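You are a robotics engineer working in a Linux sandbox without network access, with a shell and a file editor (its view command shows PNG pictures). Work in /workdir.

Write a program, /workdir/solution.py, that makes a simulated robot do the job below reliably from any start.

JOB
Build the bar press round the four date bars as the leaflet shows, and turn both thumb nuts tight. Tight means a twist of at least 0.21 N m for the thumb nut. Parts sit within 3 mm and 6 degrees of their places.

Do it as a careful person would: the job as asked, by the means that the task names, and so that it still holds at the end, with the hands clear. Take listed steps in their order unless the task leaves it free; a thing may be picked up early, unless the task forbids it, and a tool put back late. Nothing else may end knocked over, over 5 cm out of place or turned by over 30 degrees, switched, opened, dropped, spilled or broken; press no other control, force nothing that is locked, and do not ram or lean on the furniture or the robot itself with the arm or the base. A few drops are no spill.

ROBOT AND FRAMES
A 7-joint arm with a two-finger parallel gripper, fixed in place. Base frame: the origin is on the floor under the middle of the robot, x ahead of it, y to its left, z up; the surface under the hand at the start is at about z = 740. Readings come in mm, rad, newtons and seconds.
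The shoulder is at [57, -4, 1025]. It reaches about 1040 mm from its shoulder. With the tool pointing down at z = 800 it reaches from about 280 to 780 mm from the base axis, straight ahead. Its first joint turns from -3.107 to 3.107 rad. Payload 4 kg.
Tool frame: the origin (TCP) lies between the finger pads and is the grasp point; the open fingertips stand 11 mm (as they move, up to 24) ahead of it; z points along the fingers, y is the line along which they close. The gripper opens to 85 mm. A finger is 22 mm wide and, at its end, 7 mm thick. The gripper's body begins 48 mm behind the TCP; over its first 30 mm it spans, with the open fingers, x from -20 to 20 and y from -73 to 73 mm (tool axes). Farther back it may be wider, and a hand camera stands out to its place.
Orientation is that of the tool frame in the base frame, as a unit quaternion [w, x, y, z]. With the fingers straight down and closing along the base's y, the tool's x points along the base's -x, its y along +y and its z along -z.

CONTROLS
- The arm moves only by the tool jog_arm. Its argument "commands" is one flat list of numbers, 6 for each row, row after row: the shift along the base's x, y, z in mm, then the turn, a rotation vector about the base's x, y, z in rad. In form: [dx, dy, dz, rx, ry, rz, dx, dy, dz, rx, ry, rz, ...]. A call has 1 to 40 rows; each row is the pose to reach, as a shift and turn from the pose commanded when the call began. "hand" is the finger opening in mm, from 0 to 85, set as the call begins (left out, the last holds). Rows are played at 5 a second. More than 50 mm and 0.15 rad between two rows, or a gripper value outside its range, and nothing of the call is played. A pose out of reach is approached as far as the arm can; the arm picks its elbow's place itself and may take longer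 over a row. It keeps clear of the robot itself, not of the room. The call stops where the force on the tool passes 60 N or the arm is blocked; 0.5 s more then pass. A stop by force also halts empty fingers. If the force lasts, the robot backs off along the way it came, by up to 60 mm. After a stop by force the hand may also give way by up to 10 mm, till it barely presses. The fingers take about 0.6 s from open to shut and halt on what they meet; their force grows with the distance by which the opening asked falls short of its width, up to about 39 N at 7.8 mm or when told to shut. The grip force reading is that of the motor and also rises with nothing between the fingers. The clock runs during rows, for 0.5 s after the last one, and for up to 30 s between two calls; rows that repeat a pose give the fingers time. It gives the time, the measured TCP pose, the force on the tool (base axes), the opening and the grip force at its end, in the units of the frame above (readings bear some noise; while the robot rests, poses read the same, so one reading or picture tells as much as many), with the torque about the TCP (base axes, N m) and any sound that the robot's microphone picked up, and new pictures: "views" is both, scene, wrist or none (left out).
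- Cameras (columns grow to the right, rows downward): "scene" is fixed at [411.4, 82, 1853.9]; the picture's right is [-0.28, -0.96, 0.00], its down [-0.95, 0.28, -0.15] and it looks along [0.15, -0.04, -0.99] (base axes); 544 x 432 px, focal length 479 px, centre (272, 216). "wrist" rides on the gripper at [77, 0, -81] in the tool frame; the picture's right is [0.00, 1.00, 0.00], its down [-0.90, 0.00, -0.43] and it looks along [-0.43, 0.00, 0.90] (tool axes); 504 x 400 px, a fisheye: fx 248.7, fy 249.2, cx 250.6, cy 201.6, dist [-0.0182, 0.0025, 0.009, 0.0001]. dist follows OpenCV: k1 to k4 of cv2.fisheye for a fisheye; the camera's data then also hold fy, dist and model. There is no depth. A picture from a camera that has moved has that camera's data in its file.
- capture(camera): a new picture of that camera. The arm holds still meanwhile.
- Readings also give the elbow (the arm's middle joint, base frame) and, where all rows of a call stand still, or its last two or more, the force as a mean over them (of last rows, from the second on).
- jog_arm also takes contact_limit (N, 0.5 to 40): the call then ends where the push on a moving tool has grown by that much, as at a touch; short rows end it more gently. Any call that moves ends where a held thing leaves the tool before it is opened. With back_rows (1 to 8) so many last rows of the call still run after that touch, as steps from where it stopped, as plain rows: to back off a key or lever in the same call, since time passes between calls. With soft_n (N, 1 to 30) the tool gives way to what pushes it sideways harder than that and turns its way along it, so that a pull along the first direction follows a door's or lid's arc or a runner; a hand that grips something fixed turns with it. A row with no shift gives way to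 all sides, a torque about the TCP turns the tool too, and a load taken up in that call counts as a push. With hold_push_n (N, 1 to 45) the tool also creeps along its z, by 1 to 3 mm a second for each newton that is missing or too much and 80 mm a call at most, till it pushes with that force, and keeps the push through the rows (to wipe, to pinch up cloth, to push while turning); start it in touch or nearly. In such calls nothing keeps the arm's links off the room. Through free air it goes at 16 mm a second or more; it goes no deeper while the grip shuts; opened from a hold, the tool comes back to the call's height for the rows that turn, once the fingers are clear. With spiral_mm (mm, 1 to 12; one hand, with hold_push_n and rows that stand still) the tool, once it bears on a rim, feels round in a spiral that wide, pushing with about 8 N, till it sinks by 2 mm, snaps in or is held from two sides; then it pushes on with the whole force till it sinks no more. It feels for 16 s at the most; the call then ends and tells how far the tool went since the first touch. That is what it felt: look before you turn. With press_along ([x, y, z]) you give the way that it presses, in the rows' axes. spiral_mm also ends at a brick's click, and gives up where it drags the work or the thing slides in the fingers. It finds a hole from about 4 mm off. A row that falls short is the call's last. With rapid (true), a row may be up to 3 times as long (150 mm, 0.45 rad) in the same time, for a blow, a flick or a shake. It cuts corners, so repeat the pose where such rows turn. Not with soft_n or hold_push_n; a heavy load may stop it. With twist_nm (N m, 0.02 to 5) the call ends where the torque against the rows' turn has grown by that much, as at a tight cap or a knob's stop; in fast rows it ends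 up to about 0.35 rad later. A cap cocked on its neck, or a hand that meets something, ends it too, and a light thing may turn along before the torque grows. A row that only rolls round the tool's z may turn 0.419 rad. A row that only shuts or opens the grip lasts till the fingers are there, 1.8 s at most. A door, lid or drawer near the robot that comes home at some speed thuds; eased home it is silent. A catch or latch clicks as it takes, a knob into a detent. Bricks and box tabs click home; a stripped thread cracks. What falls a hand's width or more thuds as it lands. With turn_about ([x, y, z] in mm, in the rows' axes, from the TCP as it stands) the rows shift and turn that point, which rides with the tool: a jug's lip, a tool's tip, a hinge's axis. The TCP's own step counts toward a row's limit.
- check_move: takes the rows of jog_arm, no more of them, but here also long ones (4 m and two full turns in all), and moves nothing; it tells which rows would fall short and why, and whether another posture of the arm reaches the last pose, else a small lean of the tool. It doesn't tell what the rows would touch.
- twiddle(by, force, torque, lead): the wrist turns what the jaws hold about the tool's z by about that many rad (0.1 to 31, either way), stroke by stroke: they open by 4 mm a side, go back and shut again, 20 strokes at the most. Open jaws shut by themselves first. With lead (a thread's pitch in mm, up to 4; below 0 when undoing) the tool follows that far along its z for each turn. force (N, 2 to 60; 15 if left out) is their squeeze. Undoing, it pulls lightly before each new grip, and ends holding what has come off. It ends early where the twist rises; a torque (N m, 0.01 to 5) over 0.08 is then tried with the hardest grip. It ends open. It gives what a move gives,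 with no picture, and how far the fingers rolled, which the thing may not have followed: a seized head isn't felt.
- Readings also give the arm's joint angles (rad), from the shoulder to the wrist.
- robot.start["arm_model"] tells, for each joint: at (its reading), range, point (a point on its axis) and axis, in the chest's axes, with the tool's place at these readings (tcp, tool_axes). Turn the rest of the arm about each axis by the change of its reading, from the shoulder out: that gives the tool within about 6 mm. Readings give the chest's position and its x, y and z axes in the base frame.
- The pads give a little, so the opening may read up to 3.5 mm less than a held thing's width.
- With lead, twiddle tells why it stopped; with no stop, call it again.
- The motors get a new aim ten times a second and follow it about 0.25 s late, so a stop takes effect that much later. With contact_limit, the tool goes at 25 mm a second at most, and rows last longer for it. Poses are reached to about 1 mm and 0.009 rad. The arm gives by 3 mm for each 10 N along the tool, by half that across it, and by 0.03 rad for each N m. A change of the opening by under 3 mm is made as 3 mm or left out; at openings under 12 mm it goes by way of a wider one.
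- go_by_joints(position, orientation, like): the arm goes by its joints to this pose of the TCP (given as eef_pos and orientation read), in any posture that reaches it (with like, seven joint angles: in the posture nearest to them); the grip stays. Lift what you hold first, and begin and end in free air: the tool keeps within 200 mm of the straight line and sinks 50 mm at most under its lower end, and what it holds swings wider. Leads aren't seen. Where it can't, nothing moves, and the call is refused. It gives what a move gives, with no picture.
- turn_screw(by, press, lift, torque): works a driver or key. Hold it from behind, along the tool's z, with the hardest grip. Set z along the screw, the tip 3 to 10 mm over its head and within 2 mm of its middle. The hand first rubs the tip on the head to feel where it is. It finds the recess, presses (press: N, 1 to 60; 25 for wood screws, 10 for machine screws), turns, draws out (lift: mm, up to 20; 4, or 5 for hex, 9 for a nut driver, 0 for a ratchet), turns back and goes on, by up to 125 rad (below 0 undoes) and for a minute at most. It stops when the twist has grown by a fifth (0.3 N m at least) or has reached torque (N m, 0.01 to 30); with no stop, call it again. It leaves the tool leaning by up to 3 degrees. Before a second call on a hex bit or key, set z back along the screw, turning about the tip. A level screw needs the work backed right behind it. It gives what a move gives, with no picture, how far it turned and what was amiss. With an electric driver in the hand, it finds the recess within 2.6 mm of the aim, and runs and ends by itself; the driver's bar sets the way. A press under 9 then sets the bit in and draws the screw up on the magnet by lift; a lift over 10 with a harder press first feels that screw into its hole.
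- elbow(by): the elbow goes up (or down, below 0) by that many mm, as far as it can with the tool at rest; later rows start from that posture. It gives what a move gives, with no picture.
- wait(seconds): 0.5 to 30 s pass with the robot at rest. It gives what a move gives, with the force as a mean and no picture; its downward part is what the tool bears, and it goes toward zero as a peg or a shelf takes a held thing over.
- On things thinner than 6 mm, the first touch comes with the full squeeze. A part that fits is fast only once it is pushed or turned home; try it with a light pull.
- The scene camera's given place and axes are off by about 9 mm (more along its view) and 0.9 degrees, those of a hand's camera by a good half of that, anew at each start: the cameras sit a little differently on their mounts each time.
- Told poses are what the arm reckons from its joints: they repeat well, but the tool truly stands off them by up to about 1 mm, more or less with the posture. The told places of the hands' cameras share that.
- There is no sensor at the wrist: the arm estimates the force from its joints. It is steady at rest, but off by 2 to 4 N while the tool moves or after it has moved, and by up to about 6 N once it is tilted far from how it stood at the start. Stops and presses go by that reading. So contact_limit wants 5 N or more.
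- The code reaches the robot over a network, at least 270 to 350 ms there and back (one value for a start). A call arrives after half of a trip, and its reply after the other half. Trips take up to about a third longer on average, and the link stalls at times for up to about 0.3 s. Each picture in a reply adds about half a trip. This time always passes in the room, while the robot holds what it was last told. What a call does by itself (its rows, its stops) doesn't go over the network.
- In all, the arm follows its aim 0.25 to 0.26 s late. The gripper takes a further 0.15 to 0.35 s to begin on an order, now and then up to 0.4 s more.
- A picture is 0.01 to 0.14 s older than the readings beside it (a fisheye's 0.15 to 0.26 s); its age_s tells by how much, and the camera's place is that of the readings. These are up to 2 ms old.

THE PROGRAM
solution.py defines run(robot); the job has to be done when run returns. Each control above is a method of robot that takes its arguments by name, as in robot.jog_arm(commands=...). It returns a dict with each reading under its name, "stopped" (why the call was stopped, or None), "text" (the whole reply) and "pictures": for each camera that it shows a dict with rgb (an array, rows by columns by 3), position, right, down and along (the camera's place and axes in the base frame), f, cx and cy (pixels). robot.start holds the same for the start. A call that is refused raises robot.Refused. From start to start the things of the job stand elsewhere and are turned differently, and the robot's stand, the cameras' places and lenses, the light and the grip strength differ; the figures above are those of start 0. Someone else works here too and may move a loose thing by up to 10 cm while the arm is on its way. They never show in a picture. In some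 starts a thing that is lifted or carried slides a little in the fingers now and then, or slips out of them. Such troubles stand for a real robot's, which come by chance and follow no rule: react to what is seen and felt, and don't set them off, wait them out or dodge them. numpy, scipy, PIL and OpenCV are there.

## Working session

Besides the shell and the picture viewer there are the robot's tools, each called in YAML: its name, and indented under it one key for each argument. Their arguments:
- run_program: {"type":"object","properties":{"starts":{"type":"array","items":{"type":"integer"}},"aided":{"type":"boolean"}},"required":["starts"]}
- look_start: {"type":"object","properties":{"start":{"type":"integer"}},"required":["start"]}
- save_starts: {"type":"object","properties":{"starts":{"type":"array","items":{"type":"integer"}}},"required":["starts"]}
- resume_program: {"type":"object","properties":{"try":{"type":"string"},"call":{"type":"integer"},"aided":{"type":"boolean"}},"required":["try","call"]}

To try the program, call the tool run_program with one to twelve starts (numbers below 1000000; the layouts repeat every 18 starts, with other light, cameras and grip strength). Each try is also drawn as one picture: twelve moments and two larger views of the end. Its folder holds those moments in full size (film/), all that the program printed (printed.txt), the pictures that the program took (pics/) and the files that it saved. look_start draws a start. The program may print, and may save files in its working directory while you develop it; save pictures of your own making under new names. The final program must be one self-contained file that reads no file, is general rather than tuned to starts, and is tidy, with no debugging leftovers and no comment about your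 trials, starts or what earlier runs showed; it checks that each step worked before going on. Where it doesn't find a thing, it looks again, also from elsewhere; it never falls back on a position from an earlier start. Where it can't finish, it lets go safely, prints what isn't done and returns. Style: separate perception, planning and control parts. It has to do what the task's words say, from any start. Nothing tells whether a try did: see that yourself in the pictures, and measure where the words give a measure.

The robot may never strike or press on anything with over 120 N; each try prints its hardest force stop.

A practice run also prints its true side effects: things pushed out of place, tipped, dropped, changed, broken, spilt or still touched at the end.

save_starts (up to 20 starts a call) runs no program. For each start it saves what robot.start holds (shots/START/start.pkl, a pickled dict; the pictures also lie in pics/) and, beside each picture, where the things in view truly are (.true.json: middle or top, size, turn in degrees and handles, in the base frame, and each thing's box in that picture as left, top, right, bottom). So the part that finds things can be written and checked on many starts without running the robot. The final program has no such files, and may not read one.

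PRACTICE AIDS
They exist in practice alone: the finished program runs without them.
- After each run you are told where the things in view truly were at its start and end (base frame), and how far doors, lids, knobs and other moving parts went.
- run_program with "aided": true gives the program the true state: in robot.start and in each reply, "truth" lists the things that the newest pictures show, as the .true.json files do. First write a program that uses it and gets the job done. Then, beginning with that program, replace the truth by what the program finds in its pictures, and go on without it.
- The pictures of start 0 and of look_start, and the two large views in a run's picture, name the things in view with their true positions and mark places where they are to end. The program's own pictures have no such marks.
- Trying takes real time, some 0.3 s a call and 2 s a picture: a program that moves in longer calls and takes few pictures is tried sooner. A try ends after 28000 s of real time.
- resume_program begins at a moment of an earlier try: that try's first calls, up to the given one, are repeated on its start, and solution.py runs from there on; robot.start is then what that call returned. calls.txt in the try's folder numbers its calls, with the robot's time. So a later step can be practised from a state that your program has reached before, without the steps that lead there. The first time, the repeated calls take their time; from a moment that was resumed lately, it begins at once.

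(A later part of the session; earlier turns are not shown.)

```bash
cd /workdir && ls && wc -l src/* && cat mk.sh && cat src/60_job.py
```

```text
dev
mk.sh
mont.py
nn.sh
pics
pr.sh
runs
shots
solution.py
src
start0
tmp
   136 src/10_geometry.py
   169 src/20_models.py
   103 src/30_camera.py
   170 src/31_fit.py
   465 src/32_find.py
   484 src/40_plan.py
   127 src/50_arm.py
   454 src/60_job.py
  2108 total
#!/bin/bash
cd /workdir; cat src/[0-8]*.py > solution.py; [ "$1" = final ] || sed '/^#DROPS/r dev/drops.txt' dev/dbg.py >> solution.py; python3 -c "import solution"; wc -l solution.py
# ======================================================================================================
# Control: the job
# ======================================================================================================

ATTEMPTS = 16
SAFE_RIGHT_LIMIT = -430.0  # as far as the arm goes to the right before it has seen the table
THREAD_PITCH = 1.25
NUT_TRAVEL = 6.3  # from where the thread takes to safely above the spacer
TIGHT = 0.28  # N m; well over the twist that is asked for
TIGHT_ENOUGH = 0.23  # N m; for fingers that slip on the nut before that


class Unfinished(Exception):
    """The job can't be taken any further."""


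class Builder:
    def __init__(self, robot):
        self.arm = Arm(robot)
        self.scene = None
        self.setbacks = 0  # since the last part went in
        self.held = None  # the part in the hand
        self.pick = None  # the pick that took it
        self.grip = None  # its place in the tool's frame, as last measured

    # Looking

    def survey(self, again):
        options = {} if self.held else {"hand": 85}
        limit = self.scene.right_limit if self.scene else SAFE_RIGHT_LIMIT
        return [self.arm.look_from(tool, **options) for tool in survey_poses(self.arm.camera, again, limit)]

    def get_bearings(self):
        """Finds the table, the base and the parts, and the camera's true place on the hand."""
        camera = self.arm.camera
        for again in range(4):
            views = self.survey(again)
            camera.balance(views)
            self.scene = scene = find_scene(views)
            if scene is None:
                continue
            round_base = [self.arm.look_from(tool) for tool in calibration_poses(camera, scene.base)]
            scene.base = calibrate(camera, scene.base, round_base + nearest_views(views, scene.base, 3))
            if scene.base.score > 0.5:
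                scene.refine_table(views)
                scene.find_loose(views)
                return
            camera.mount = camera.told_mount
        raise Unfinished("the base wasn't found")

    def take_stock(self):
        """Looks the whole table over again."""
        for again in range(3):
            views = self.survey(self.setbacks + again)
            if self.scene.find_press(views):
                if not self.held:
                    base = self.scene.base
                    yaw = handier_yaw(base.centre, heading(base.place[:3, 1]))
                    press_views = self.look_over_press(within_reach(tool_pose(base.centre, yaw)))
                    self.count_in(self.next_shape(), press_views)
                    self.scene.find_loose(views, self.next_shape(), press_views)
                    self.arm.skyline = self.scene.skyline
                return
        raise Unfinished("the press wasn't found again")

    def look_over_press(self, above):
        return [self.arm.look_from(tool) for tool in pair_of_poses(above)]

    def study(self, part):
        """Looks at a loose part from both sides and fits it anew."""
        views = [self.arm.look_from(tool, hand=60) for tool in study_poses(self.scene, part)]
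        self.update(part, self.scene.examine(part, views, 4, toppled=True))
        return views

    @staticmethod
    def update(part, fitted):
        if fitted.score < FOUND:
            raise Trouble(f"the {part.shape.name} isn't where it was")
        part.place, part.score = fitted.place, fitted.score

    # Taking and putting down

    def plan(self, part):
        self.pick = pick = plan_pick(self.scene, part)
        if pick is None:
            self.drag(part)
            raise Trouble(f"there was no way to take the {part.shape.name} as it lay")
        return pick

    def drag(self, part):
        """Draws a hard part into the open under the tips of the shut fingers, if there is a way to."""
        arm = self.arm
        tool, shift = (not HANDLING[part.shape].soft and plan_drag(self.scene, part)) or (None, None)
        if tool is None:
            return
        arm.travel(tool, hand=0)
        if arm.feel(shifted(tool, 7 * Z), 8, 8) and not arm.feel(shifted(tool, -7 * Z), 1, 6):
            arm.move(shifted(arm.tool, shift), 4, hold_push_n=8)
        arm.rise()

    def approach(self, part):
        """Plans the pick and brings the open hand close before the part. Gives the tool's pose that takes it."""
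        arm, scene = self.arm, self.scene
        views = self.study(part)
        for _ in range(3):
            pick, planned = self.plan(part), part.place
            back = (part.top + 10 - apply(pick.tool, Z * finger_reach(pick.opening))[2]) / max(-pick.tool[2, 2], 0.1)
            before = pick.tool @ pose(-Z * min(back, 50))
            arm.travel(before, hand=pick.opening)
            if not arm.feel(before, 8, 8, look=True):
                raise Trouble(f"something is in the way above the {part.shape.name}")
            if is_level(pick.tool):  # the camera sees it only edge-on
                break
            self.update(part, scene.examine(part, views + [arm.view()], 2))
            if fit([part], [arm.view()], spread_of(1, 1, 1, 1), scene.things)[0].score < FOUND:
                raise Trouble(f"the {part.shape.name} was moved")
            shift, turn = misfit(part, planned)
            if shift < 3 and turn < 5 * DEG:
                break
        return closest_equal(part, planned) @ inverse(planned) @ pick.tool

    def take(self, part):
        """Looks at the part, takes it and lifts it."""
        goal = self.approach(part)
        arm, pick, before = self.arm, self.pick, self.arm.tool
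        if not arm.feel(goal, 3, 6) and distance_between(arm.tool, goal) > 4:
            arm.move(before)
            raise Trouble(f"the fingers didn't get round the {part.shape.name}")
        if part.top - apply(goal, Z * finger_reach(pick.handling.width))[2] < 5 and not is_level(goal):
            self.skim(pick)
        if pick.handling.soft:
            arm.shut_gently(pick.handling.width)
        else:
            arm.set_hand(0)
        self.scene.loose.remove(part)
        arm.skyline = self.scene.skyline
        off = inverse(arm.tool) @ goal
        pick.grip = pose(off[:3, 3] * (1, 0, 1), rotation_vector(off) * Y) @ pick.grip
        self.held, self.grip = part, pick.grip
        arm.load = apply(pick.grip, part.shape.skin)
        self.check_hold()
        arm.move(shifted(arm.tool, 20 * Z), 5)
        self.check_hold()
        arm.rise()
        self.check_hold()

    def skim(self, pick):
        """Feels for the ground beside a thin part, so that the fingertips will just slide on it as they shut."""
        arm, growth = self.arm, finger_reach(pick.handling.width) - finger_reach(pick.opening)
        arm.feel(shifted(arm.tool, -9 * Z), 0.5, 6)
        arm.move(shifted(arm.tool, Z * max(0, growth - 1.2)), 1)

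    def holds_something(self):
        """Whether something holds the fingers apart. Soft food hardly does that, so in doubt it is looked for."""
        arm, handling = self.arm, self.pick.handling
        if handling.soft:
            return arm.squeeze > 0.6 or (arm.gap < handling.width + 0.5 and self.refit_hold(arm.view())[0])
        return arm.gap > 1.5

    def check_hold(self):
        if not (self.holds_something() and -3.5 < self.arm.gap - self.pick.handling.width < 3.5):
            raise Trouble(f"the {self.held.shape.name} isn't held as it should be (opening {self.arm.gap:.1f} mm)")

    def refit_hold(self, view):
        """Fits the held part in the view. Tells whether it shows there, and whether it has slid in the fingers."""
        fitted, slid = fit_held(self.held.shape, self.pick.grip, view, self.scene.press)
        if fitted.score < 0.3:
            return False, False
        self.grip = inverse(view.tool) @ fitted.place
        self.held.place, self.arm.load = fitted.place, apply(self.grip, self.held.shape.skin)
        if slid:
            self.pick.grip = self.grip
        return True, slid

    def measure_hold(self, view):
        """Makes sure that the part is still held, and how. Tells whether it has slid in the fingers."""
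        self.check_hold()
        shows, slid = self.refit_hold(view)
        if not shows:
            raise Trouble(f"the {self.held.shape.name} doesn't show in the hand")
        return slid

    def forget_hold(self):
        self.held, self.arm.load = None, np.zeros((0, 3))

    def let_go(self):
        """Opens the hand and draws it back."""
        arm, part = self.arm, self.held
        arm.set_hand(release_opening(self.pick.handling))
        part.place = arm.tool @ self.grip
        self.forget_hold()
        if tilt(arm.tool @ DOWN) > 30 * DEG:
            arm.move(arm.tool @ pose(-45 * Z), 8)
        arm.skyline = max(arm.skyline, part.top)
        arm.rise()

    def put_aside(self):
        """Puts the held part down on a free place, as near to upright as the hold allows."""
        arm, scene, part, handling = self.arm, self.scene, self.held, self.pick.handling
        for up in (Z if self.pick.up is None else self.pick.up, upward_axis(DOWN @ self.grip)):
            place = spare_place(scene, part.shape, self.grip, handling.width, up)
            if place is not None:
                break
        else:
            raise Unfinished(f"there is no room to put the {part.shape.name} down")
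        self.refit_hold(arm.look_from(place @ inverse(self.grip)))
        if self.holds_something() and arm.feel(shifted(place, 10 * Z) @ inverse(self.grip), 8, 8, look=True):
            self.refit_hold(arm.view())
            if arm.feel(shifted(place, 3 * Z) @ inverse(self.grip), 3, 8):
                arm.feel(shifted(arm.tool, -Z * (2 if handling.soft else 8)), 0.5, 5)
        if not self.holds_something():
            raise Trouble(f"the {part.shape.name} has left the hand")
        self.let_go()
        scene.loose.append(right_way_up(scene.rested(part)))

    def free_hand(self):
        if self.held and self.holds_something():
            self.put_aside()
        self.forget_hold()

    def withdraw(self):
        """Leaves the hand empty and clear of everything."""
        arm = self.arm
        try:
            self.free_hand()
        except (Trouble, Unfinished):
            if self.holds_something():
                arm.feel(shifted(arm.tool, -Z * (apply(arm.tool, arm.load)[:, 2].min() - TABLE_Z)), 5)
                self.let_go()
        arm.rise()

    # Building

    def over_seat(self):
        """Brings the held part above its seat and looks at both. Gives the seat, in the base's frame, and the drop."""
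        arm, scene, shape = self.arm, self.scene, self.held.shape
        for _ in range(4):
            _, seat, drop = best_seat(Room(scene), shape, self.grip, free_seats(scene, shape))
            if seat is None or (shape is NUT and not self.nut_held_true()):
                break
            before = scene.base.place
            view = arm.look_from(seat @ inverse(self.grip))
            slid = self.measure_hold(view)
            if not scene.follow_press([view], spread_of(3, 0.3, 0.1, 1.5), [self.held]):
                self.take_stock()
            elif misfit(scene.base, before)[0] < 8 and not slid:
                return inverse(before) @ seat, drop
        return None, None

    def tool_for(self, seat, height, offset=(0, 0, 0)):
        """The tool's pose that holds the part at this height over the seat."""
        return shifted(self.scene.base.place @ seat, offset + Z * height) @ inverse(self.grip)

    def height_over(self, seat):
        return (inverse(self.scene.base.place @ seat) @ self.arm.tool @ self.grip)[2, 3]

    def aim(self, seat, offset):
        """Measures the held part against the press from a little above the rim, and brings it down to the rim.

        The joints have some play, so every step goes downward.
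        """
        arm, rim = self.arm, self.pick.handling.rim
        for _ in range(3):
            arm.feel(self.tool_for(seat, rim + 12), 8, 8, look=True)
            view = arm.view()
            slid = self.measure_hold(view)
            if not self.scene.follow_press([view], spread_of(1.5, 0.3, 0.1, 0.7), [self.held]):
                raise Trouble("the press was moved")
            if not slid:
                break
        arm.feel(self.tool_for(seat, rim + 3, offset), 3, 8)

    def lower(self, seat, drop, offset):
        """Lowers the held part from the rim to this height over its seat. Tells whether it got there."""
        arm, shape, rim = self.arm, self.held.shape, self.pick.handling.rim
        if not arm.feel(self.tool_for(seat, max(drop, rim - 6), offset), 1, 8):
            if shape in (SPACER, BEAM):
                arm.jog([[0] * 6] * 2, hold_push_n=8, spiral_mm=3)
            if self.height_over(seat) > rim - 3.5:
                return False
        if shape in (WALL, PLATE, BEAM) and self.measure_hold(arm.view()):
            return False  # one end has caught and turned it in the fingers
        arm.feel(shifted(arm.tool, -Z * (self.height_over(seat) - (drop or -4))), 1.5, 8)
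        return self.height_over(seat) < max(drop + 2.5, min(rim - 9.5, 8))

    def insert(self, seat, drop):
        """Puts the held part into its seat, trying round about where it catches on the rim."""
        arm, shape = self.arm, self.held.shape
        for offset in [np.zeros(3)] + retry_offsets(shape, self.scene.base.place @ seat):
            self.aim(seat, offset)
            if self.lower(seat, drop, offset):
                return
            arm.move(shifted(arm.tool, Z * (self.pick.handling.rim + 20 - self.height_over(seat))), 5)
        raise Trouble(f"the {shape.name} doesn't go in")

    def count_in(self, shape, views):
        """Counts to the press what two views show in the free seats for this kind of part. Tells whether they do."""
        scene, before = self.scene, len(self.scene.built)
        guesses = [Thing(shape, seat) for seat in free_seats(scene, shape)]
        scene.follow_press(views, spread_of(1.5, 0.3, 0.1, 0.7), guesses)
        for seat in free_seats(scene, shape):
            part = scene.seated(shape, seat, views)
            if part is not None:
                scene.built.append(part)
        return len(scene.built) > before

    def build_in(self, shape):
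        """Takes one part of this kind and builds it in, or sets it up so that it can be."""
        parts = sorted((thing for thing in self.scene.loose if thing.shape is shape),
                       key=lambda thing: np.linalg.norm(thing.centre - SHOULDER) + 500 * tilt(thing.place))
        if not parts:
            raise Trouble(f"no {shape.name} is to be seen")
        parts = [part for part in parts if self.scene.on_press(part)] or parts
        self.take(parts[self.setbacks // 2 % len(parts)])
        seat, drop = self.over_seat() if self.pick.up is None else (None, None)
        if seat is None:
            return self.put_aside()
        if shape is NUT:
            self.start_nut(seat)
        else:
            self.insert(seat, drop)
            if shape is WALL:  # its pins leave it some play, which the cells can do with
                self.arm.move(shifted(self.arm.tool, -1.8 * (self.scene.base.place @ seat)[:3, 1]), 1)
            self.let_go()
        if not self.count_in(shape, self.look_over_press(self.arm.tool)):
            raise Trouble(f"the {shape.name} doesn't sit in its place")

    def pull_base_near(self):
        """Draws the base closer by its near stud if the far one is out of reach."""
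        arm, scene = self.arm, self.scene
        pull = pull_needed(scene)
        if not pull.any():
            return
        stud = min((apply(scene.base.place, (x, 0, STUD_TOP - 22)) for x in (-STUD_X, STUD_X)),
                   key=lambda point: np.linalg.norm(point - SHOULDER))
        tool = tool_pose(stud, heading(pull) + np.pi / 2)
        if scene.follow_press([arm.look_from(tool, hand=40)], spread_of(3, 0.3, 0.1, 1.5)) and arm.feel(tool, 5):
            arm.set_hand(0)
            arm.move(shifted(arm.tool, pull), 2)
            arm.set_hand(40)
            scene.move_press(shifted(scene.base.place, pull))
        arm.rise(look=True)
        if not scene.follow_press([arm.view()], spread_of(4, 0.3, 0.1, 3)):
            self.take_stock()

    # The nuts

    def nut_held_true(self):
        """Whether the nut is held so that it turns about its own axis with the wrist."""
        return tilt(self.grip @ DOWN) < 4 * DEG and abs(self.grip[0, 3]) < 2.5 and self.arm.gap < NUT.size[0] + 1.1

    def touch_down(self, seat, offset):
        """Brings the held nut down onto its stud. Gives the height at which it touches."""
        self.aim(seat, offset)
        if not self.nut_held_true():
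            raise Trouble("the nut sits askew in the fingers")
        self.arm.feel(self.tool_for(seat, self.pick.handling.rim - 6, offset), 0.5, 6)
        return self.arm.tool[2, 3]

    def start_nut(self, seat):
        """Sets the held nut on its stud and runs it down till it nearly bears."""
        arm, rim = self.arm, self.pick.handling.rim
        stud_top = self.touch_down(seat, 2.5 * arm.tool[:3, 1])
        for offset in retry_offsets(NUT, seat):
            arm.move(self.tool_for(seat, rim + 15), 5)
            if self.touch_down(seat, offset) > stud_top - 1.3:
                arm.jog([[0] * 6] * 2, hold_push_n=8, spiral_mm=2)
                arm.jog([[0] * 6] * 4, hold_push_n=2)
            if arm.tool[2, 3] < stud_top - 1.3:
                break
        else:
            raise Trouble("the nut doesn't go onto the stud")
        self.forget_hold()
        self.run_down(NUT_TRAVEL, 15, TIGHT)

    def run_down(self, way, squeeze, twist):
        """Turns the nut between the fingers down by this many mm, or till it is tight. Tells whether it is."""
        arm, left, stop = self.arm, way / THREAD_PITCH * 2 * np.pi, ""
        while left > 0.5 and not stop:
            reply = arm.twiddle(by=min(left, 31), lead=THREAD_PITCH, torque=twist, force=squeeze)
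            left -= max(reply["fingers rolled"], 1)
            stop = reply["stopped"] or ""
        arm.rise()
        return "rose to the torque" in stop

    def tighten(self):
        """Turns the two nuts down in turn, a little at a time, so that the beam stays level."""
        arm, scene = self.arm, self.scene
        nuts = [thing for thing in scene.built if thing.shape is NUT]
        tight = 0
        for nut, twist in zip(itertools.cycle(nuts), 14 * [TIGHT] + 14 * [TIGHT_ENOUGH]):
            yaw = middle_yaw(nut.centre)
            above = arm.above(tool_pose(nut.centre, yaw))
            views = [arm.look_from(tool, hand=42) for tool in reversed(pair_of_poses(above))]
            if not scene.follow_press(views, spread_of(3, 0.3, 0.1, 1.5)):
                self.take_stock()
                continue
            nut.place = fit([nut], views, spread_of(0.3, 3, 0.1, 0), scene.press)[0].place
            arm.feel(tool_pose(nut.place[:3, 3] + Z * (HANDLING[NUT].tip + finger_reach(29)), yaw), 4, 8)
            tight = tight + 1 if self.run_down(0.5, 60, twist) else 0
            if tight == 4:
                if any(nut.place[2, 3] > TABLE_Z + SEAT_HEIGHTS[NUT] + 3.5 for nut in nuts):
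                    raise Unfinished("a nut is tight before it is home")
                return True
        raise Unfinished("the fingers slip on the nuts before the twist asked for is felt")

    # The whole job

    def missing(self):
        """The kinds of the parts that aren't built in yet, in the leaflet's order."""
        built = [thing.shape for thing in self.scene.built] if self.scene else []
        return [shape for shape, count in PARTS.items() for _ in range(count - built.count(shape))]

    def next_shape(self):
        return next(iter(self.missing()), None)

    def step(self, upset):
        """Takes the job one step further. Tells whether that was the last."""
        if upset:
            self.arm.unfold()
            self.free_hand()
            self.take_stock()
        if not self.missing():
            return self.tighten()
        self.build_in(self.next_shape())
        return False

    def build(self):
        self.arm.unfold()
        self.get_bearings()
        self.pull_base_near()
        done = upset = False
        while not done:
            if self.setbacks >= ATTEMPTS:
                raise Unfinished("too many attempts have failed")
            before = len(self.missing())
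            try:
                done, upset = self.step(upset), False
            except Trouble as trouble:
                print(f"{trouble}; looking again")
                self.scene.failed += [self.pick.tool] if self.pick else []
                upset = True
            self.setbacks = 0 if len(self.missing()) < before else self.setbacks + 1


def run(robot):
    builder = Builder(robot)
    try:
        builder.build()
        print("The press is built and both nuts are tight.")
    except (Unfinished, Trouble) as reason:
        left = ", ".join(shape.name for shape in builder.missing()) or "nothing"
        print(f"Not finished: {reason}. The nuts aren't known to be tight. Not built in: {left}.")
    builder.withdraw()
```

```bash
cd /workdir && cat src/50_arm.py && cat dev/dbg.py && cat dev/ed.py
```

```text
# ======================================================================================================
# Control: the arm
# ======================================================================================================

HOME = tool_pose((450, 0, 1080), np.pi)
HOME_JOINTS = [0.0, 0.2, 0.0, 1.5, 0.0, 1.45, 0.0]


class Trouble(Exception):
    """A step didn't work; the table has to be looked over before it is tried again."""


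class Arm:
    def __init__(self, robot):
        self.robot = robot
        self.camera = Camera(robot.start)
        self.load = np.zeros((0, 3))  # points of what the hand holds, in the tool's frame
        self.skyline = TABLE_Z + STUD_TOP  # the top of the highest thing on the table
        self.read(robot.start)

    def read(self, reply):
        self.reply = reply
        self.tool = tool_place(reply)
        self.gap, self.squeeze = reply["finger_gap"], reply["finger_force"]
        expected = middle_yaw(self.tool[:3, 3]) + reply["joint angles"][6]
        self.yaw = expected + wrap(lean_and_yaw(self.tool)[1] - expected)
        return reply

    def call(self, control, **arguments):
        try:
            return self.read(control(**arguments))
        except self.robot.Refused as refusal:
            raise Trouble(f"the robot refused: {refusal}") from refusal

    def jog(self, rows, **options):
        return self.call(self.robot.jog_arm, commands=[float(value) for row in rows for value in row], **options)

    def twiddle(self, **options):
        return self.call(self.robot.twiddle, **options)

    def unfold(self):
        """Changes to the posture that the planning goes by if a joint is bent over backward or near its end."""
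        joints = self.reply["joint angles"]
        if min(joints[1], joints[5]) < 0 or joints[3] > 2.48 or max(np.abs(joints[::2])) > 2.98:
            self.move(shifted(self.tool, Z * max(0, self.above(self.tool)[2, 3] + 60 - self.tool[2, 3])), 25)
            position, turn = HOME[:3, 3].tolist(), np.roll(Rotation.from_matrix(HOME[:3, :3]).as_quat(), 1).tolist()
            self.call(self.robot.go_by_joints, position=position, orientation=turn, like=HOME_JOINTS)

    def rows_to(self, target, step, high):
        """Rows along a straight line; the yaw goes the way round that the last joint allows."""
        lean, yaw = lean_and_yaw(target)
        middle = middle_yaw(target[:3, 3])
        yaw = self.yaw + wrap(yaw - self.yaw) if abs(wrap(yaw - self.yaw)) < 0.3 else middle + wrap(yaw - middle)
        start = np.array([*self.tool[:3, 3], *lean_and_yaw(self.tool)[0], self.yaw])
        way = np.array([*target[:3, 3], *lean, yaw]) - start
        whole = abs(way[6]) < 2.4
        way = way if whole else way * 2 / abs(way[6])
        turn = np.linalg.norm(way[3:6]) + abs(way[6])
        count = int(np.clip(np.ceil(max(np.linalg.norm(way[:3]) / step, turn / 0.13)), 1, 37))
        rows = []
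        for point in start + np.linspace(0, 1, count + 1)[1:, None] * way:
            tool = tool_pose(point[:3], point[6], point[3:6])
            tool = raised(tool, self.skyline, self.load) if high else tool
            rows.append([*(tool[:3, 3] - start[:3]), *rotation_vector(tool @ inverse(self.tool))])
        return rows, whole

    def move(self, target, step=36, look=False, high=False, **options):
        """Goes there in a straight line, or else high over everything. Tells whether it got there without a stop."""
        while True:
            rows, whole = self.rows_to(target, step, high)
            views = "wrist" if look and whole else "none"
            if self.jog(rows + rows[-1:] * (2 if look else 1), views=views, **options)["stopped"]:
                return False
            if whole:
                return True

    def feel(self, target, step, limit=6, **options):
        """Goes there by steps of this length, but stops at a touch. Tells whether it touched nothing."""
        return self.move(target, step, contact_limit=limit, **options)

    def above(self, tool):
        """The pose over this one in which the hand and its load pass over everything."""
        high = raised(tool, self.skyline, self.load)
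        if np.linalg.norm(wrist_offset(high)) > FULL_REACH:
            high = raised(within_reach(high), self.skyline, self.load)
        return high

    def rise(self, **options):
        for _ in range(3):
            above = self.above(self.tool)
            if above[2, 3] < self.tool[2, 3] + 3 or self.move(above, 25, **options):
                return

    def travel(self, target, **options):
        """Goes over everything to the place above the target. A level hand is set upright for the way."""
        self.rise()
        above = self.above(target)
        far = distance_between(self.tool, above) > 100
        stops = [within_reach(self.above(upright(tool))) for tool in (self.tool, above) if far and is_level(tool)]
        for stop in stops + [above]:
            if not self.move(stop, high=True, **(options if stop is above else {})):
                raise Trouble(f"the arm was stopped on its way: {self.reply['stopped']}")
        if distance_between(self.tool, above) > 15:
            raise Trouble("the arm didn't get there")

    def set_hand(self, opening):
        self.jog([[0] * 6] * 4, hand=float(opening))

    def shut_gently(self, width):
        """Shuts the fingers on something soft of this width, a little further each time, till they just press on it."""
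        for short in (-1.9, -1.3, -0.7, -0.1, 0.5, 1.1, 1.1, 1.1, *np.arange(1.4, 4.5, 0.5)):
            self.set_hand(width - short)
            if self.squeeze > (0.7 if short > 1 else 1.3):
                return
            self.set_hand(width - short + 4)  # the fingers make no small steps

    def view(self):
        """The picture of the last move, or else a new one."""
        if "wrist" not in self.reply["pictures"] or self.reply["stopped"]:
            self.jog([[0] * 6] * 2, views="wrist")
        return View(self.camera, self.reply)

    def look_from(self, target, **options):
        self.travel(target, look=True, **options)
        return self.view()




# ---------------- development only ----------------
import pickle as _pk, time as _tm, traceback as _tb
np.set_printoptions(suppress=True, linewidth=220, precision=2)
_LOG=[]; _CALLS=[]; _NOTES=[]; _FITS=[]
def _d(t): return f"{t.shape.name} {t.centre[0]:.1f} {t.centre[1]:.1f} {t.centre[2]:.1f} y{heading(t.place[:3,0])/DEG:.1f} t{tilt(t.place)/DEG:.1f} s{t.score:.2f}"
def _note(*a): _NOTES.append(f"[{len(_LOG)-1}] "+' '.join(str(x) for x in a))
def _truth(t):
    for r in _LOG[::-1]:
        if r.get('truth'):
            c=[q for q in r['truth'] if t.shape.name.replace('beam','bridge') in q['name'] and np.linalg.norm(t.centre-q['centre'])<25]
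            if c: q=min(c,key=lambda q:np.linalg.norm(t.centre-q['centre'])); return f"| true d{t.centre-q['centre']} y{q['yaw']:.0f} t{q['tilt']}"
            return '| ?'
    return ''
def _keep(tag,views,things): _FITS.append((len(_LOG)-1,tag,[v.n for v in views],[(t.shape.name,t.place.copy(),t.score) for t in things]))
class _Robot:
    def __init__(s,r): s._r=r; s.start=r.start; s.Refused=r.Refused; _LOG.append(r.start); _CALLS.append(('start',{})); r.start['n']=0
    def __getattr__(s,name):
        def call(**kw):
            r=getattr(s._r,name)(**kw); r['n']=len(_LOG); _LOG.append(r); _CALLS.append((name,kw))
            l,y=lean_and_yaw(tool_place(r)); st=(r['stopped'] or '')
            st='TOUCH' if 'changed by as much' in st else st[:250]
            k={a:(round(b,1) if isinstance(b,float) else b) for a,b in kw.items() if a!='commands' and b!='none'}
            c=np.array(kw['commands'][-6:-3]) if 'commands' in kw else ''
            _NOTES.append(f"   {len(_LOG)-1} {name[:3]} {r['time_s']:.0f}s {c} {k or ''} -> {r['eef_pos']} l{l[:2]/DEG} y{y/DEG:.1f} F{r['force']} g{r['finger_gap']}/{r['finger_force']} q7 {r['joint angles'][6]} {st} {r.get('fingers rolled','')}"+(' TEXT '+' '.join(l for l in r['text'].split('\n') if not l.startswith(('time_s','eef','orient','force','finger_','joint','elbow','chest','truth')))[:400] if name=='twiddle' or 'spiral_mm' in kw else ''))
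            return r
        return call
def _wrap(owner,name,after=None,before=None):
    f=getattr(owner,name) if owner is not None else globals()[name]
    def g(*a,**k):
        if before: before(*a,**k)
        r=f(*a,**k)
        if after: after(r,*a,**k)
        return r
    if owner is None: globals()[name]=g
    else: setattr(owner,name,g)
_S={'deep':0}
_wrap(View,'__init__',lambda r,s,c,rep: setattr(s,'n',rep.get('n')))
def _a(r,s,g,v,*a,**k):
    if not _S['deep']: _note('settle',_d(r),_truth(r)); _keep('settle',v,[r])
_wrap(Scene,'examine',_a)
def _a(r,s,v,*a): _S['deep']=0; _note('loose',len(s.loose),s.low,s.high,'; '.join(_d(t) for t in s.things)); _keep('survey',v,s.things)
_wrap(Scene,'fallen_parts',lambda r,*a:_note('fallen','; '.join(_d(t)+' c%.2f '%a[0].credit(t)+_truth(t) for t in sorted(r,key=lambda t:-a[0].credit(t))[:3])))
_wrap(Scene,'find_loose',_a,lambda *a:_S.update(deep=1))
def _a(r,s,v,*a): _note('press',r,'moved',(s.base.place-_S['b'])[:3,3],_d(s.base)); _keep('press',v,s.press)
_wrap(Scene,'follow_press',_a,lambda s,*a:_S.update(b=s.base.place.copy()))
def _a(r,shape,grip,view,*a):
    r,sl=r; g=inverse(view.tool)@r.place; _note('held SLID' if sl else 'held',_d(r),'d',apply(g,shape.centre)-apply(grip,shape.centre),rotation_vector(g@inverse(grip))/DEG,_truth(r)); _keep('held',[view],[r])
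_wrap(None,'fit_held',_a)
def _a(r,c,b,v): _note('calib',_d(r),c.mount[:3,3],rotation_vector(inverse(c.told_mount)@c.mount)/DEG,_truth(r)); _S['mount']=c.mount; _S['wood']=c.wood
_wrap(None,'calibrate',_a)
def _a(r,s,part):
    if r is None: _note('plan none')
    else: g=inverse(r.grip); _note('plan',f'cost {r.cost:.1f} open {r.opening:.0f} at',apply(g,Z*finger_reach(r.handling.width)),'lean',np.round(tilt(g@DOWN)/DEG),'tool lean',np.round(tilt(r.tool@DOWN)/DEG),r.handling.width,r.up,f'{_tm.process_time()-_S["t"]:.1f}s')
_wrap(Builder,'plan',_a,lambda *a:_S.update(t=_tm.process_time()))
def _a(t,s,shape,seat,v):
    if t is not None: _note('SEATED',_d(t),'off',(inverse(seat)@t.place)[:3,3],_truth(t)); _keep('seated',v,s.press+[t])
_wrap(Scene,'seated',_a)
_wrap(None,'speckle_height',lambda r,*a: r and _note('speckle',r))
_wrap(Builder,'height_over',lambda r,s,seat:_note('height %.1f'%r,(inverse(s.scene.base.place@seat)@s.arm.tool@s.grip)[:2,3]))
def _b(s,shape):
    _note('=====',shape.name)
    if _DROP.get('stop')==shape.name: raise Unfinished('stop on purpose')
_wrap(Builder,'build_in',None,_b)
_wrap(Builder,'put_aside',None,lambda s:_note('PUT ASIDE'))
_wrap(Trouble,'__init__',None,lambda s,*a:_note('TROUBLE',*a))
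_wrap(Builder,'run_down',None,lambda s,way,f,tw:_note('run down',way,tw,[(inverse(s.scene.base.place)@t.place)[:3,3] for t in s.scene.built if t.shape is NUT]))
_wrap(Builder,'touch_down',lambda r,*a:_note('touch %.1f'%r))
_DROP={}   # name: how many are dropped on purpose
_MODES={}
#DROPS
_BASES={0: (671.0, 44.0), 1: (672.0, 34.0), 2: (468.0, 94.0), 3: (471.0, 87.0), 4: (530.0, 0.0), 5: (574.0, 21.0), 6: (523.0, 38.0), 7: (509.0, 77.0), 8: (659.0, -11.0), 9: (636.0, 20.0), 10: (646.0, 128.0), 11: (563.0, 161.0), 12: (524.0, 113.0), 13: (572.0, 36.0), 14: (639.0, 89.0), 15: (540.0, -62.0), 16: (597.0, 8.0), 17: (585.0, 67.0)}
_rng=np.random.default_rng()
def _a(s):
    n=s.held.shape.name
    if _DROP.get(n,0)>0:
        _DROP[n]-=1; arm=s.arm; goal=arm.above(free_seats(s.scene,s.held.shape)[0]@inverse(s.grip)); f=_rng.uniform(0,0.9)*(_rng.random()<.7)
        way=(goal[:3,3]-arm.tool[:3,3])*(1,1,0); turn=np.clip(rotation_vector(goal@inverse(arm.tool))[2],-1,1)
        _note('DROP',n,round(f,2)); arm.move(shifted(arm.tool,way*f)@pose(turn=-Z*turn*f)); arm.move(shifted(arm.tool,unit(way)*(110 if f else 3)),hand=float(s.pick.handling.width+8)); arm.set_hand(0)
        raise Trouble('dropped on purpose')
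_wrap(Builder,'over_seat',None,_a)
def _nutdiag(s):
    arm=s.arm
    for nut in [t for t in s.scene.built if t.shape is NUT]:
        yaw=heading(nut.centre-s.scene.base.centre)
        if abs(wrap(yaw-middle_yaw(nut.centre)))>2.2: continue
        tool=tool_pose(nut.place[:3,3]+Z*(HANDLING[NUT].tip+finger_reach(29)),yaw)
        arm.travel(tool,hand=42); arm.feel(tool,4,8); out=[]
        def ny():
            arm.jog([[0]*6]*2,views='wrist'); c=[q['yaw'] for q in arm.reply.get('truth',[]) if 'nut' in q['name'] and np.linalg.norm(nut.centre-q['centre'])<12]
            return c[0] if c else None
        out.append(f'yaw {ny()}')
        for th in (0.12,0.21,0.27,0.33,0.45,0.7):
            arm.move(tool@pose(turn=-Z*0.4),10); arm.move(tool@pose(turn=-Z*0.25),10); t0=arm.reply['torque'][2]
            arm.set_hand(0); t1=arm.reply['torque'][2]; y0=arm.yaw
            arm.jog([[0,0,0,0,0,-0.03*k] for k in range(1,21)],twist_nm=th); st=arm.reply['stopped']; t2=arm.reply['torque'][2]; f=arm.reply['finger_force']; dy=(y0-arm.yaw)/DEG
            arm.set_hand(42); out.append(f"| {th} {'STOP' if st else 'no'} r{dy:.0f} t{t0},{t1},{t2} f{f} yaw {ny()}")
        _note('NUTDIAG',*out); arm.rise()
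_tighten=Builder.tighten
def _t(s):
    try: return _tighten(s)
    finally:
        if _DROP.get('diag'): _nutdiag(s)
Builder.tighten=_t
_run=run
def run(robot):
    t=_tm.time()
    b=[q for q in robot.start.get('truth',[]) if 'base' in q['name']]
    if b: _DROP.update(_MODES.get(min(_BASES,key=lambda k:np.linalg.norm(np.subtract(_BASES[k],b[0]['centre'][:2]))),{}))
    try: _run(_Robot(robot))
    except Exception: _NOTES.append(_tb.format_exc()); print(_tb.format_exc()[-600:])
    print('calls',len(_LOG),'pics',sum(bool(r.get('pictures')) for r in _LOG),'robot s',_LOG[-1]['time_s'],'real',round(_tm.time()-t),'cpu',round(_tm.process_time()))
    open('notes.txt','w').write('\n'.join(_NOTES)+'\n')
    _pk.dump(_LOG,open('log.pkl','wb')); _pk.dump((_CALLS,_FITS,_S),open('dbg.pkl','wb'))
def sub(p,*pairs):
    p='/workdir/'+p; s=open(p).read()
    for a,b in pairs:
        assert s.count(a)==1,(p,a,s.count(a))
        s=s.replace(a,b)
    open(p,'w').write(s)
def cut(p,start,end,new):
    p='/workdir/'+p; s=open(p).read(); assert s.count(start)==1,(start,s.count(start))
    i=s.index(start); j=s.index(end,i+1) if end else len(s)
    open(p,'w').write(s[:i]+new+s[j:])
```

```bash
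cd /workdir && cat src/10_geometry.py src/20_models.py && ls runs | tail -30 && cat dev/t73.py && cat nn.sh
```

```text
"""Builds the bar press round four date bars and turns both thumb nuts tight.

The file has five parts: geometry, models of the things, perception (hand camera only), planning and
control. Lengths are in mm and angles in rad. A "place" is a 4x4 matrix from a thing's frame to the
robot's base frame.
"""
import functools
import itertools
from dataclasses import dataclass, field, replace

import cv2
import numpy as np
from scipy import ndimage
from scipy.optimize import linprog, minimize
from scipy.spatial.transform import Rotation

# ======================================================================================================
# Geometry
# ======================================================================================================

X, Y, Z = np.eye(3)
DEG = np.pi / 180


def pose(position=(0, 0, 0), turn=(0, 0, 0)):
    """A place from a position and a rotation vector or matrix."""
    turn = np.asarray(turn, float)
    place = np.eye(4)
    place[:3, :3] = turn if turn.ndim == 2 else cv2.Rodrigues(turn)[0]
    place[:3, 3] = position
    return place


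def inverse(place):
    return pose(-place[:3, :3].T @ place[:3, 3], place[:3, :3].T)


def apply(place, points):
    return np.asarray(points, float) @ place[:3, :3].T + place[:3, 3]


def shifted(place, by):
    return pose(by) @ place


def nudged(place, pivot, step):
    """The place after a shift step[:3] and a turn step[3:], both given in the pivot's frame."""
    return pivot @ pose(step[:3], step[3:6]) @ inverse(pivot) @ place


def rotation_vector(place):
    return Rotation.from_matrix(place[:3, :3]).as_rotvec()


def distance_between(one, other):
    """How far two poses of the tool differ: in mm, with their turn taken at a hand's length."""
    return np.linalg.norm(one[:3, 3] - other[:3, 3]) + 80 * np.linalg.norm(rotation_vector(inverse(one) @ other))


def tilt(place):
    """The angle between the frame's z axis and the vertical."""
    return np.arccos(np.clip(place[2, 2], -1, 1))


def heading(vector):
    return np.arctan2(vector[1], vector[0])


def wrap(angle):
    return (angle + np.pi) % (2 * np.pi) - np.pi


def unit(vectors):
    return vectors / (np.linalg.norm(vectors, axis=-1, keepdims=True) + 1e-12)


def turn_between(a, b):
    """The rotation vector that takes the unit vector a to b by the shortest way."""
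    axis = np.cross(a, b)
    return unit(axis) * np.arctan2(np.linalg.norm(axis), a @ b)


def ramp(value, zero, one):
    return np.clip((value - zero) / (one - zero), 0, 1)


@dataclass
class Solid:
    """A box, or a cylinder along z, round the origin of its place."""
    place: np.ndarray
    half: np.ndarray
    round: bool = False

    def moved(self, place, grow=0.0):
        return Solid(place @ self.place, self.half + grow, self.round)

    def distance(self, points):
        """The points' distances from the surface, below zero inside."""
        local = np.abs((points - self.place[:3, 3]) @ self.place[:3, :3])
        if self.round:
            beyond = np.stack([np.hypot(local[:, 0], local[:, 1]) - self.half[0], local[:, 2] - self.half[2]], 1)
        else:
            beyond = local - self.half
        return np.linalg.norm(np.maximum(beyond, 0), axis=1) + np.minimum(beyond.max(1), 0)

    def hides(self, eye, points):
        """Which of the points it hides from the eye."""
        start = (eye - self.place[:3, 3]) @ self.place[:3, :3]
        rays = (points - eye) @ self.place[:3, :3] + 1e-9
        low, high = (-self.half - start) / rays, (self.half - start) / rays
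        enter, leave = np.minimum(low, high).max(1), np.maximum(low, high).min(1)
        if self.round:
            square = (rays[:, :2] ** 2).sum(1)
            nearest = -(rays[:, :2] @ start[:2]) / square
            chord = np.sqrt(np.maximum(nearest ** 2 - (start[:2] @ start[:2] - self.half[0] ** 2) / square, 0))
            enter, leave = np.maximum(enter, nearest - chord), np.minimum(leave, nearest + chord)
        return np.maximum(enter, 0) < np.minimum(leave, 1)

    def surface(self, spacing):
        """Points that cover its surface."""
        counts = np.ceil(2 * self.half / spacing).astype(int) + 1
        grid = np.stack(np.meshgrid(*[np.linspace(-1, 1, n) for n in counts]), -1).reshape(-1, 3)
        grid = grid[np.abs(grid).max(1) > 0.999]
        if self.round:
            grid[:, :2] = unit(grid[:, :2]) * np.abs(grid[:, :2]).max(1, keepdims=True)
        return apply(self.place, grid * self.half)


def box(length, width, bottom, top, x=0.0, y=0.0):
    return Solid(pose((x, y, (bottom + top) / 2)), np.array([length, width, top - bottom]) / 2)


def post(diameter, bottom, top, x=0.0, y=0.0):
    return Solid(pose((x, y, (bottom + top) / 2)), np.array([diameter, diameter, top - bottom]) / 2, True)


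# ======================================================================================================
# Models of the things and of the hand
# ======================================================================================================

@dataclass
class Edges:
    """Points on edges, with the edge's direction and the normals of the two faces that meet there."""
    points: np.ndarray
    along: np.ndarray
    first: np.ndarray
    second: np.ndarray
    smooth: np.ndarray  # lines on a round face, which only show where they form its outline

    def __getitem__(self, which):
        return Edges(*[column[which] for column in vars(self).values()])

    def moved(self, place):
        turn = place[:3, :3].T
        return Edges(apply(place, self.points), self.along @ turn, self.first @ turn, self.second @ turn, self.smooth)


def stations(half, spacing):
    count = max(4, round(2 * half / spacing))
    return ((np.arange(count) + 0.5) / count * 2 - 1) * half


def circle(count, start=0.0):
    angles = (np.arange(count) + start) * 2 * np.pi / count
    return np.stack([np.cos(angles), np.sin(angles), 0 * angles], 1)


def rim(centre, radius, face, spacing, hole=False):
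    for out in circle(max(12, round(2 * np.pi * radius / spacing))):
        yield centre + radius * out, np.cross(Z, out), face, -out if hole else out, False


def edges_of(solid, spacing):
    centre, half = solid.place[:3, 3], solid.half
    if solid.round:
        for face in (Z, -Z):
            yield from rim(centre + face * half[2], half[0], face, spacing)
        for out, before, after in zip(circle(32), circle(32, -0.5), circle(32, 0.5)):
            for height in stations(half[2], spacing):
                yield centre + half[0] * out + height * Z, Z, before, after, True
        return
    for along, one, two in ((X, Y, Z), (Y, X, Z), (Z, X, Y)):
        for first, second in itertools.product((one, -one), (two, -two)):
            for station in stations(half @ along, spacing):
                yield centre + (first + second) * half + station * along, along, first, second, False


@dataclass(eq=False)
class Shape:
    """A kind of thing. Its origin is under its middle, x runs along it and z is up as it is built in."""
    name: str
    colour: str
    solids: list
    holes: tuple = ()  # x and diameter of holes that run through along z
    spacing: float = 4.0
    turns: int = 2  # in how many turns about z it looks the same
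    rounding: float = 0.0  # how far inside of its solids its outline runs

    def __post_init__(self):
        corners = np.array([s.place[:3, 3] + side * s.half for s in self.solids for side in (-1, 1)])
        self.size = np.ptp(corners, axis=0)
        self.span = np.linalg.norm(self.size)
        self.centre = Z * self.size[2] / 2
        self.skin = np.vstack([solid.surface(self.spacing) for solid in self.solids])
        rows = [row for solid in self.solids for row in edges_of(solid.moved(pose(), -self.rounding), self.spacing)]
        edges = Edges(*map(np.array, zip(*rows)))
        filled = sum(self.contains(edges.points + (self.rounding + 0.2) * (a * edges.first + b * edges.second))
                     for a, b in ((1, 1), (1, -1), (-1, 1)))
        rows = [row for row, count in zip(rows, filled) if row[4] or count in (0, 2)]
        for (x, diameter), (height, face) in itertools.product(self.holes, ((self.size[2], Z), (0, -Z))):
            rows += rim(x * X + height * Z, diameter / 2, face, 1.5, hole=True)
        self.edges = Edges(*map(np.array, zip(*rows)))

    def contains(self, points):
        return np.any([solid.distance(points) < 0 for solid in self.solids], axis=0).astype(int)

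    def equals(self, place):
        """The places in which it looks the same as in this one."""
        return [place @ pose(turn=Z * 2 * np.pi * k / self.turns) for k in range(self.turns)]

    def resting(self, turn):
        """Its place when it lies on z = 0 with its middle over the origin, turned so."""
        place = pose(turn=turn) @ pose(-self.centre)
        return shifted(place, -Z * apply(place, self.skin)[:, 2].min())


TABLE_Z = 740.0
STUD_X, STUD_TOP = 108.0, 102.0
PIN_X, PIN_Y = 85.0, 48.0
BASE_TOP = 10.0
GROOVES = (0.0, -35.0, 35.0, -70.0, 70.0)
CELLS = (-17.5, 17.5, -52.5, 52.5)
RACK_SLOTS = (-88.0, -44.0, 0.0, 44.0, 88.0)

LEDGE = Shape("near edge of the table", "wood", [box(40, 160, -10, 0, x=20)])
LEDGE.edges = LEDGE.edges[np.hypot(*LEDGE.edges.points[:, ::2].T) < 0.1]
MAT = Shape("mat", "grey", [box(307, 248, 0, 8)], spacing=12)
RACK = Shape("rack", "wood", [box(219, 108, 0, 10)], spacing=8)
BASE = Shape("base", "grey",
             [box(249.1, 123.8, 0, BASE_TOP)]
             + [post(7.6, BASE_TOP, STUD_TOP, x) for x in (-STUD_X, STUD_X)]
             + [post(5.3, BASE_TOP, 25, x, y) for x in (-PIN_X, PIN_X) for y in (-PIN_Y, PIN_Y)], spacing=5)
BASE.edges = BASE.edges[BASE.edges.points[:, 2] > BASE_TOP - 0.1]  # its sides mirror the table
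WALL = Shape("wall", "wood",
             [box(190, 11, 0, 28, y=-2.5)]
             + [box(29.8, 7, 0, 28, x, 4.5) for x in CELLS] + [box(22.4, 7, 0, 28, x, 4.5) for x in (-83.8, 83.8)],
             holes=((-PIN_X, 6.8), (PIN_X, 6.8)), turns=1)
PLATE = Shape("plate", "white", [box(88, 3.7, 0, 32)])
BAR = Shape("bar", "brown", [box(75, 27, 0, 20)], spacing=3, rounding=0.9)
BLOCK = Shape("block", "brown", [box(78, 29, 0, 12), box(42.8, 18, 11.5, 34)], spacing=3, rounding=0.45)
BEAM = Shape("beam", "grey", [box(244, 28, 0, 14)], holes=((-STUD_X, 10), (STUD_X, 10)), spacing=5)
SPACER = Shape("spacer", "black", [post(22, 0, 12)], holes=((0, 9.4),), spacing=2, turns=24)
NUT = Shape("nut", "brass", [post(16, 0, 5), post(29.5, 5, 16)], holes=((0, 8.7),), spacing=2, turns=24)
PARTS = {WALL: 2, PLATE: 5, BAR: 4, BLOCK: 4, BEAM: 1, SPACER: 2, NUT: 2}
ONE_WAY_UP = (BLOCK, NUT)


@dataclass(eq=False)
class Thing:
    shape: Shape
    place: np.ndarray
    score: float = 0.0  # how well the pictures bear it out, from 0 to 1
    seen: int = 0  # how many of its edge points they show
    across: float = 0.0  # the score of only those edges that run across it

    @property
    def centre(self):
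        return apply(self.place, self.shape.centre)

    @property
    def top(self):
        return apply(self.place, self.shape.skin)[:, 2].max()

    def solids(self, grow=0.0):
        return [solid.moved(self.place, grow) for solid in self.shape.solids]


def finger_reach(gap):
    """How far the fingertips stand ahead of the TCP."""
    return 24.3 - 57.15 * (1 - np.sqrt(1 - (gap / 114.3 - 0.1) ** 2))


def link(start, end, width, thickness):
    """A link of a finger between two joints, which are given as y and z in the tool's frame."""
    start, end = np.array([0, *start]), np.array([0, *end])
    return Solid(pose((start + end) / 2, X * np.arctan2(end[2] - start[2], end[1] - start[1])),
                 np.array([width, np.linalg.norm(end - start) + thickness, thickness]) / 2)


def gripper(gap):
    """The fingers and the palm in the tool's frame."""
    tip, inner = finger_reach(gap), gap / 2
    solids = [box(40, 84, -80, -50)]
    for side in (-1, 1):
        knuckle = (side * (inner + 25.5), tip - 51.3)
        solids += [box(22, 7.6, tip - 38, tip, y=side * (inner + 3.8)),
                   link((side * (inner + 7.5), tip - 42), knuckle, 27, 11),
                   link(knuckle, (side * (55.5 + 0.08 * gap), -64 - 0.28 * gap), 27, 11),
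                   link((side * 13, -77.5), (side * (inner + 7.5), tip - 44.4), 39, 12)]
    return solids


WRIST = [post(88, -245, -80), post(136, -378, -245), box(65, 80, -130, -66, x=72)]


025_start120
025_start121
025_start122
025_start123
026_start130
026_start131
026_start132
026_start133
026_start134
026_start135
026_start136
026_start137
026_start138
026_start139
026_start140
026_start141
027_start142
027_start143
027_start144
027_start145
027_start146
027_start147
027_start148
027_start149
027_start150
027_start151
027_start152
027_start153
028_start150
029_start150
import glob,re,sys
import numpy as np
for f in sorted(glob.glob('/workdir/runs/02[467]_*/notes.txt')):
    L=open(f).read().split('\n'); rows={}; out=None; tag=f.split('/')[-2][-3:]
    for l in L:
        m=re.match(r'\s+(\d+) (\w+) \d+s (\[.*?\])?.*-> \[(.*?)\] .*? F\[(.*?)\] g',l)
        if m:
            n=int(m.group(1)); p=np.array(eval(m.group(4))); F=np.array(eval(m.group(5))); rows[n]=(p,F,l)
            if out is not None and 'spiral_mm' in l: out.append(f"S{p[2]-off-bz:.1f}({F[2]:.0f}){'*' if 'sank' in l else ''}")
            if out is not None and "{'hold_push_n': 2}" in l: out.append(f"h{p[2]-off-bz:.1f}")
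            continue
        if '===== nut' in l:
            if out: print(tag,*out)
            out=[]
        if out is None: continue
        m=re.match(r'\[(\d+)\] held (SLID )?nut \S+ \S+ (\S+)',l)
        if m: off=rows[int(m.group(1))][0][2]-float(m.group(3)); f0=rows[int(m.group(1))][1]
        m=re.match(r'\[(\d+)\] press True.* base \S+ \S+ (\S+)',l)
        if m: bz=float(m.group(2))
        m=re.match(r'\[(\d+)\] touch',l)
        if m:
            n=int(m.group(1)); p,F,t=rows[n]; q=rows[n-1]
            out.append(f"{p[2]-off-bz:.1f}({F[2]-q[1][2]:.0f},d{np.linalg.norm(p[:2]-q[0][:2]):.1f}){'T' if 'TOUCH' in t else ''}")
        if 'run down 6.3' in l: out.append('OK')
    if out: print(tag,*out)
#!/bin/bash
# nn.sh run from to [all]: notes between calls
f=$(ls -d /workdir/runs/$1*/notes.txt | head -1)
awk -v a=${2:-0} -v b=${3:-99999} -v all=${4:-} '{n=$1; gsub(/[\[\]]/,"",n); if(n+0>=a && n+0<=b && (all!="" || $0 ~ /^\[/)) print}' $f | sed 's/  */ /g; s/\[ /[/g; s/ \]/]/g; s/.views.: .wrist./W/; s/.contact_limit./cl/' | cut -c1-${W:-190}
```

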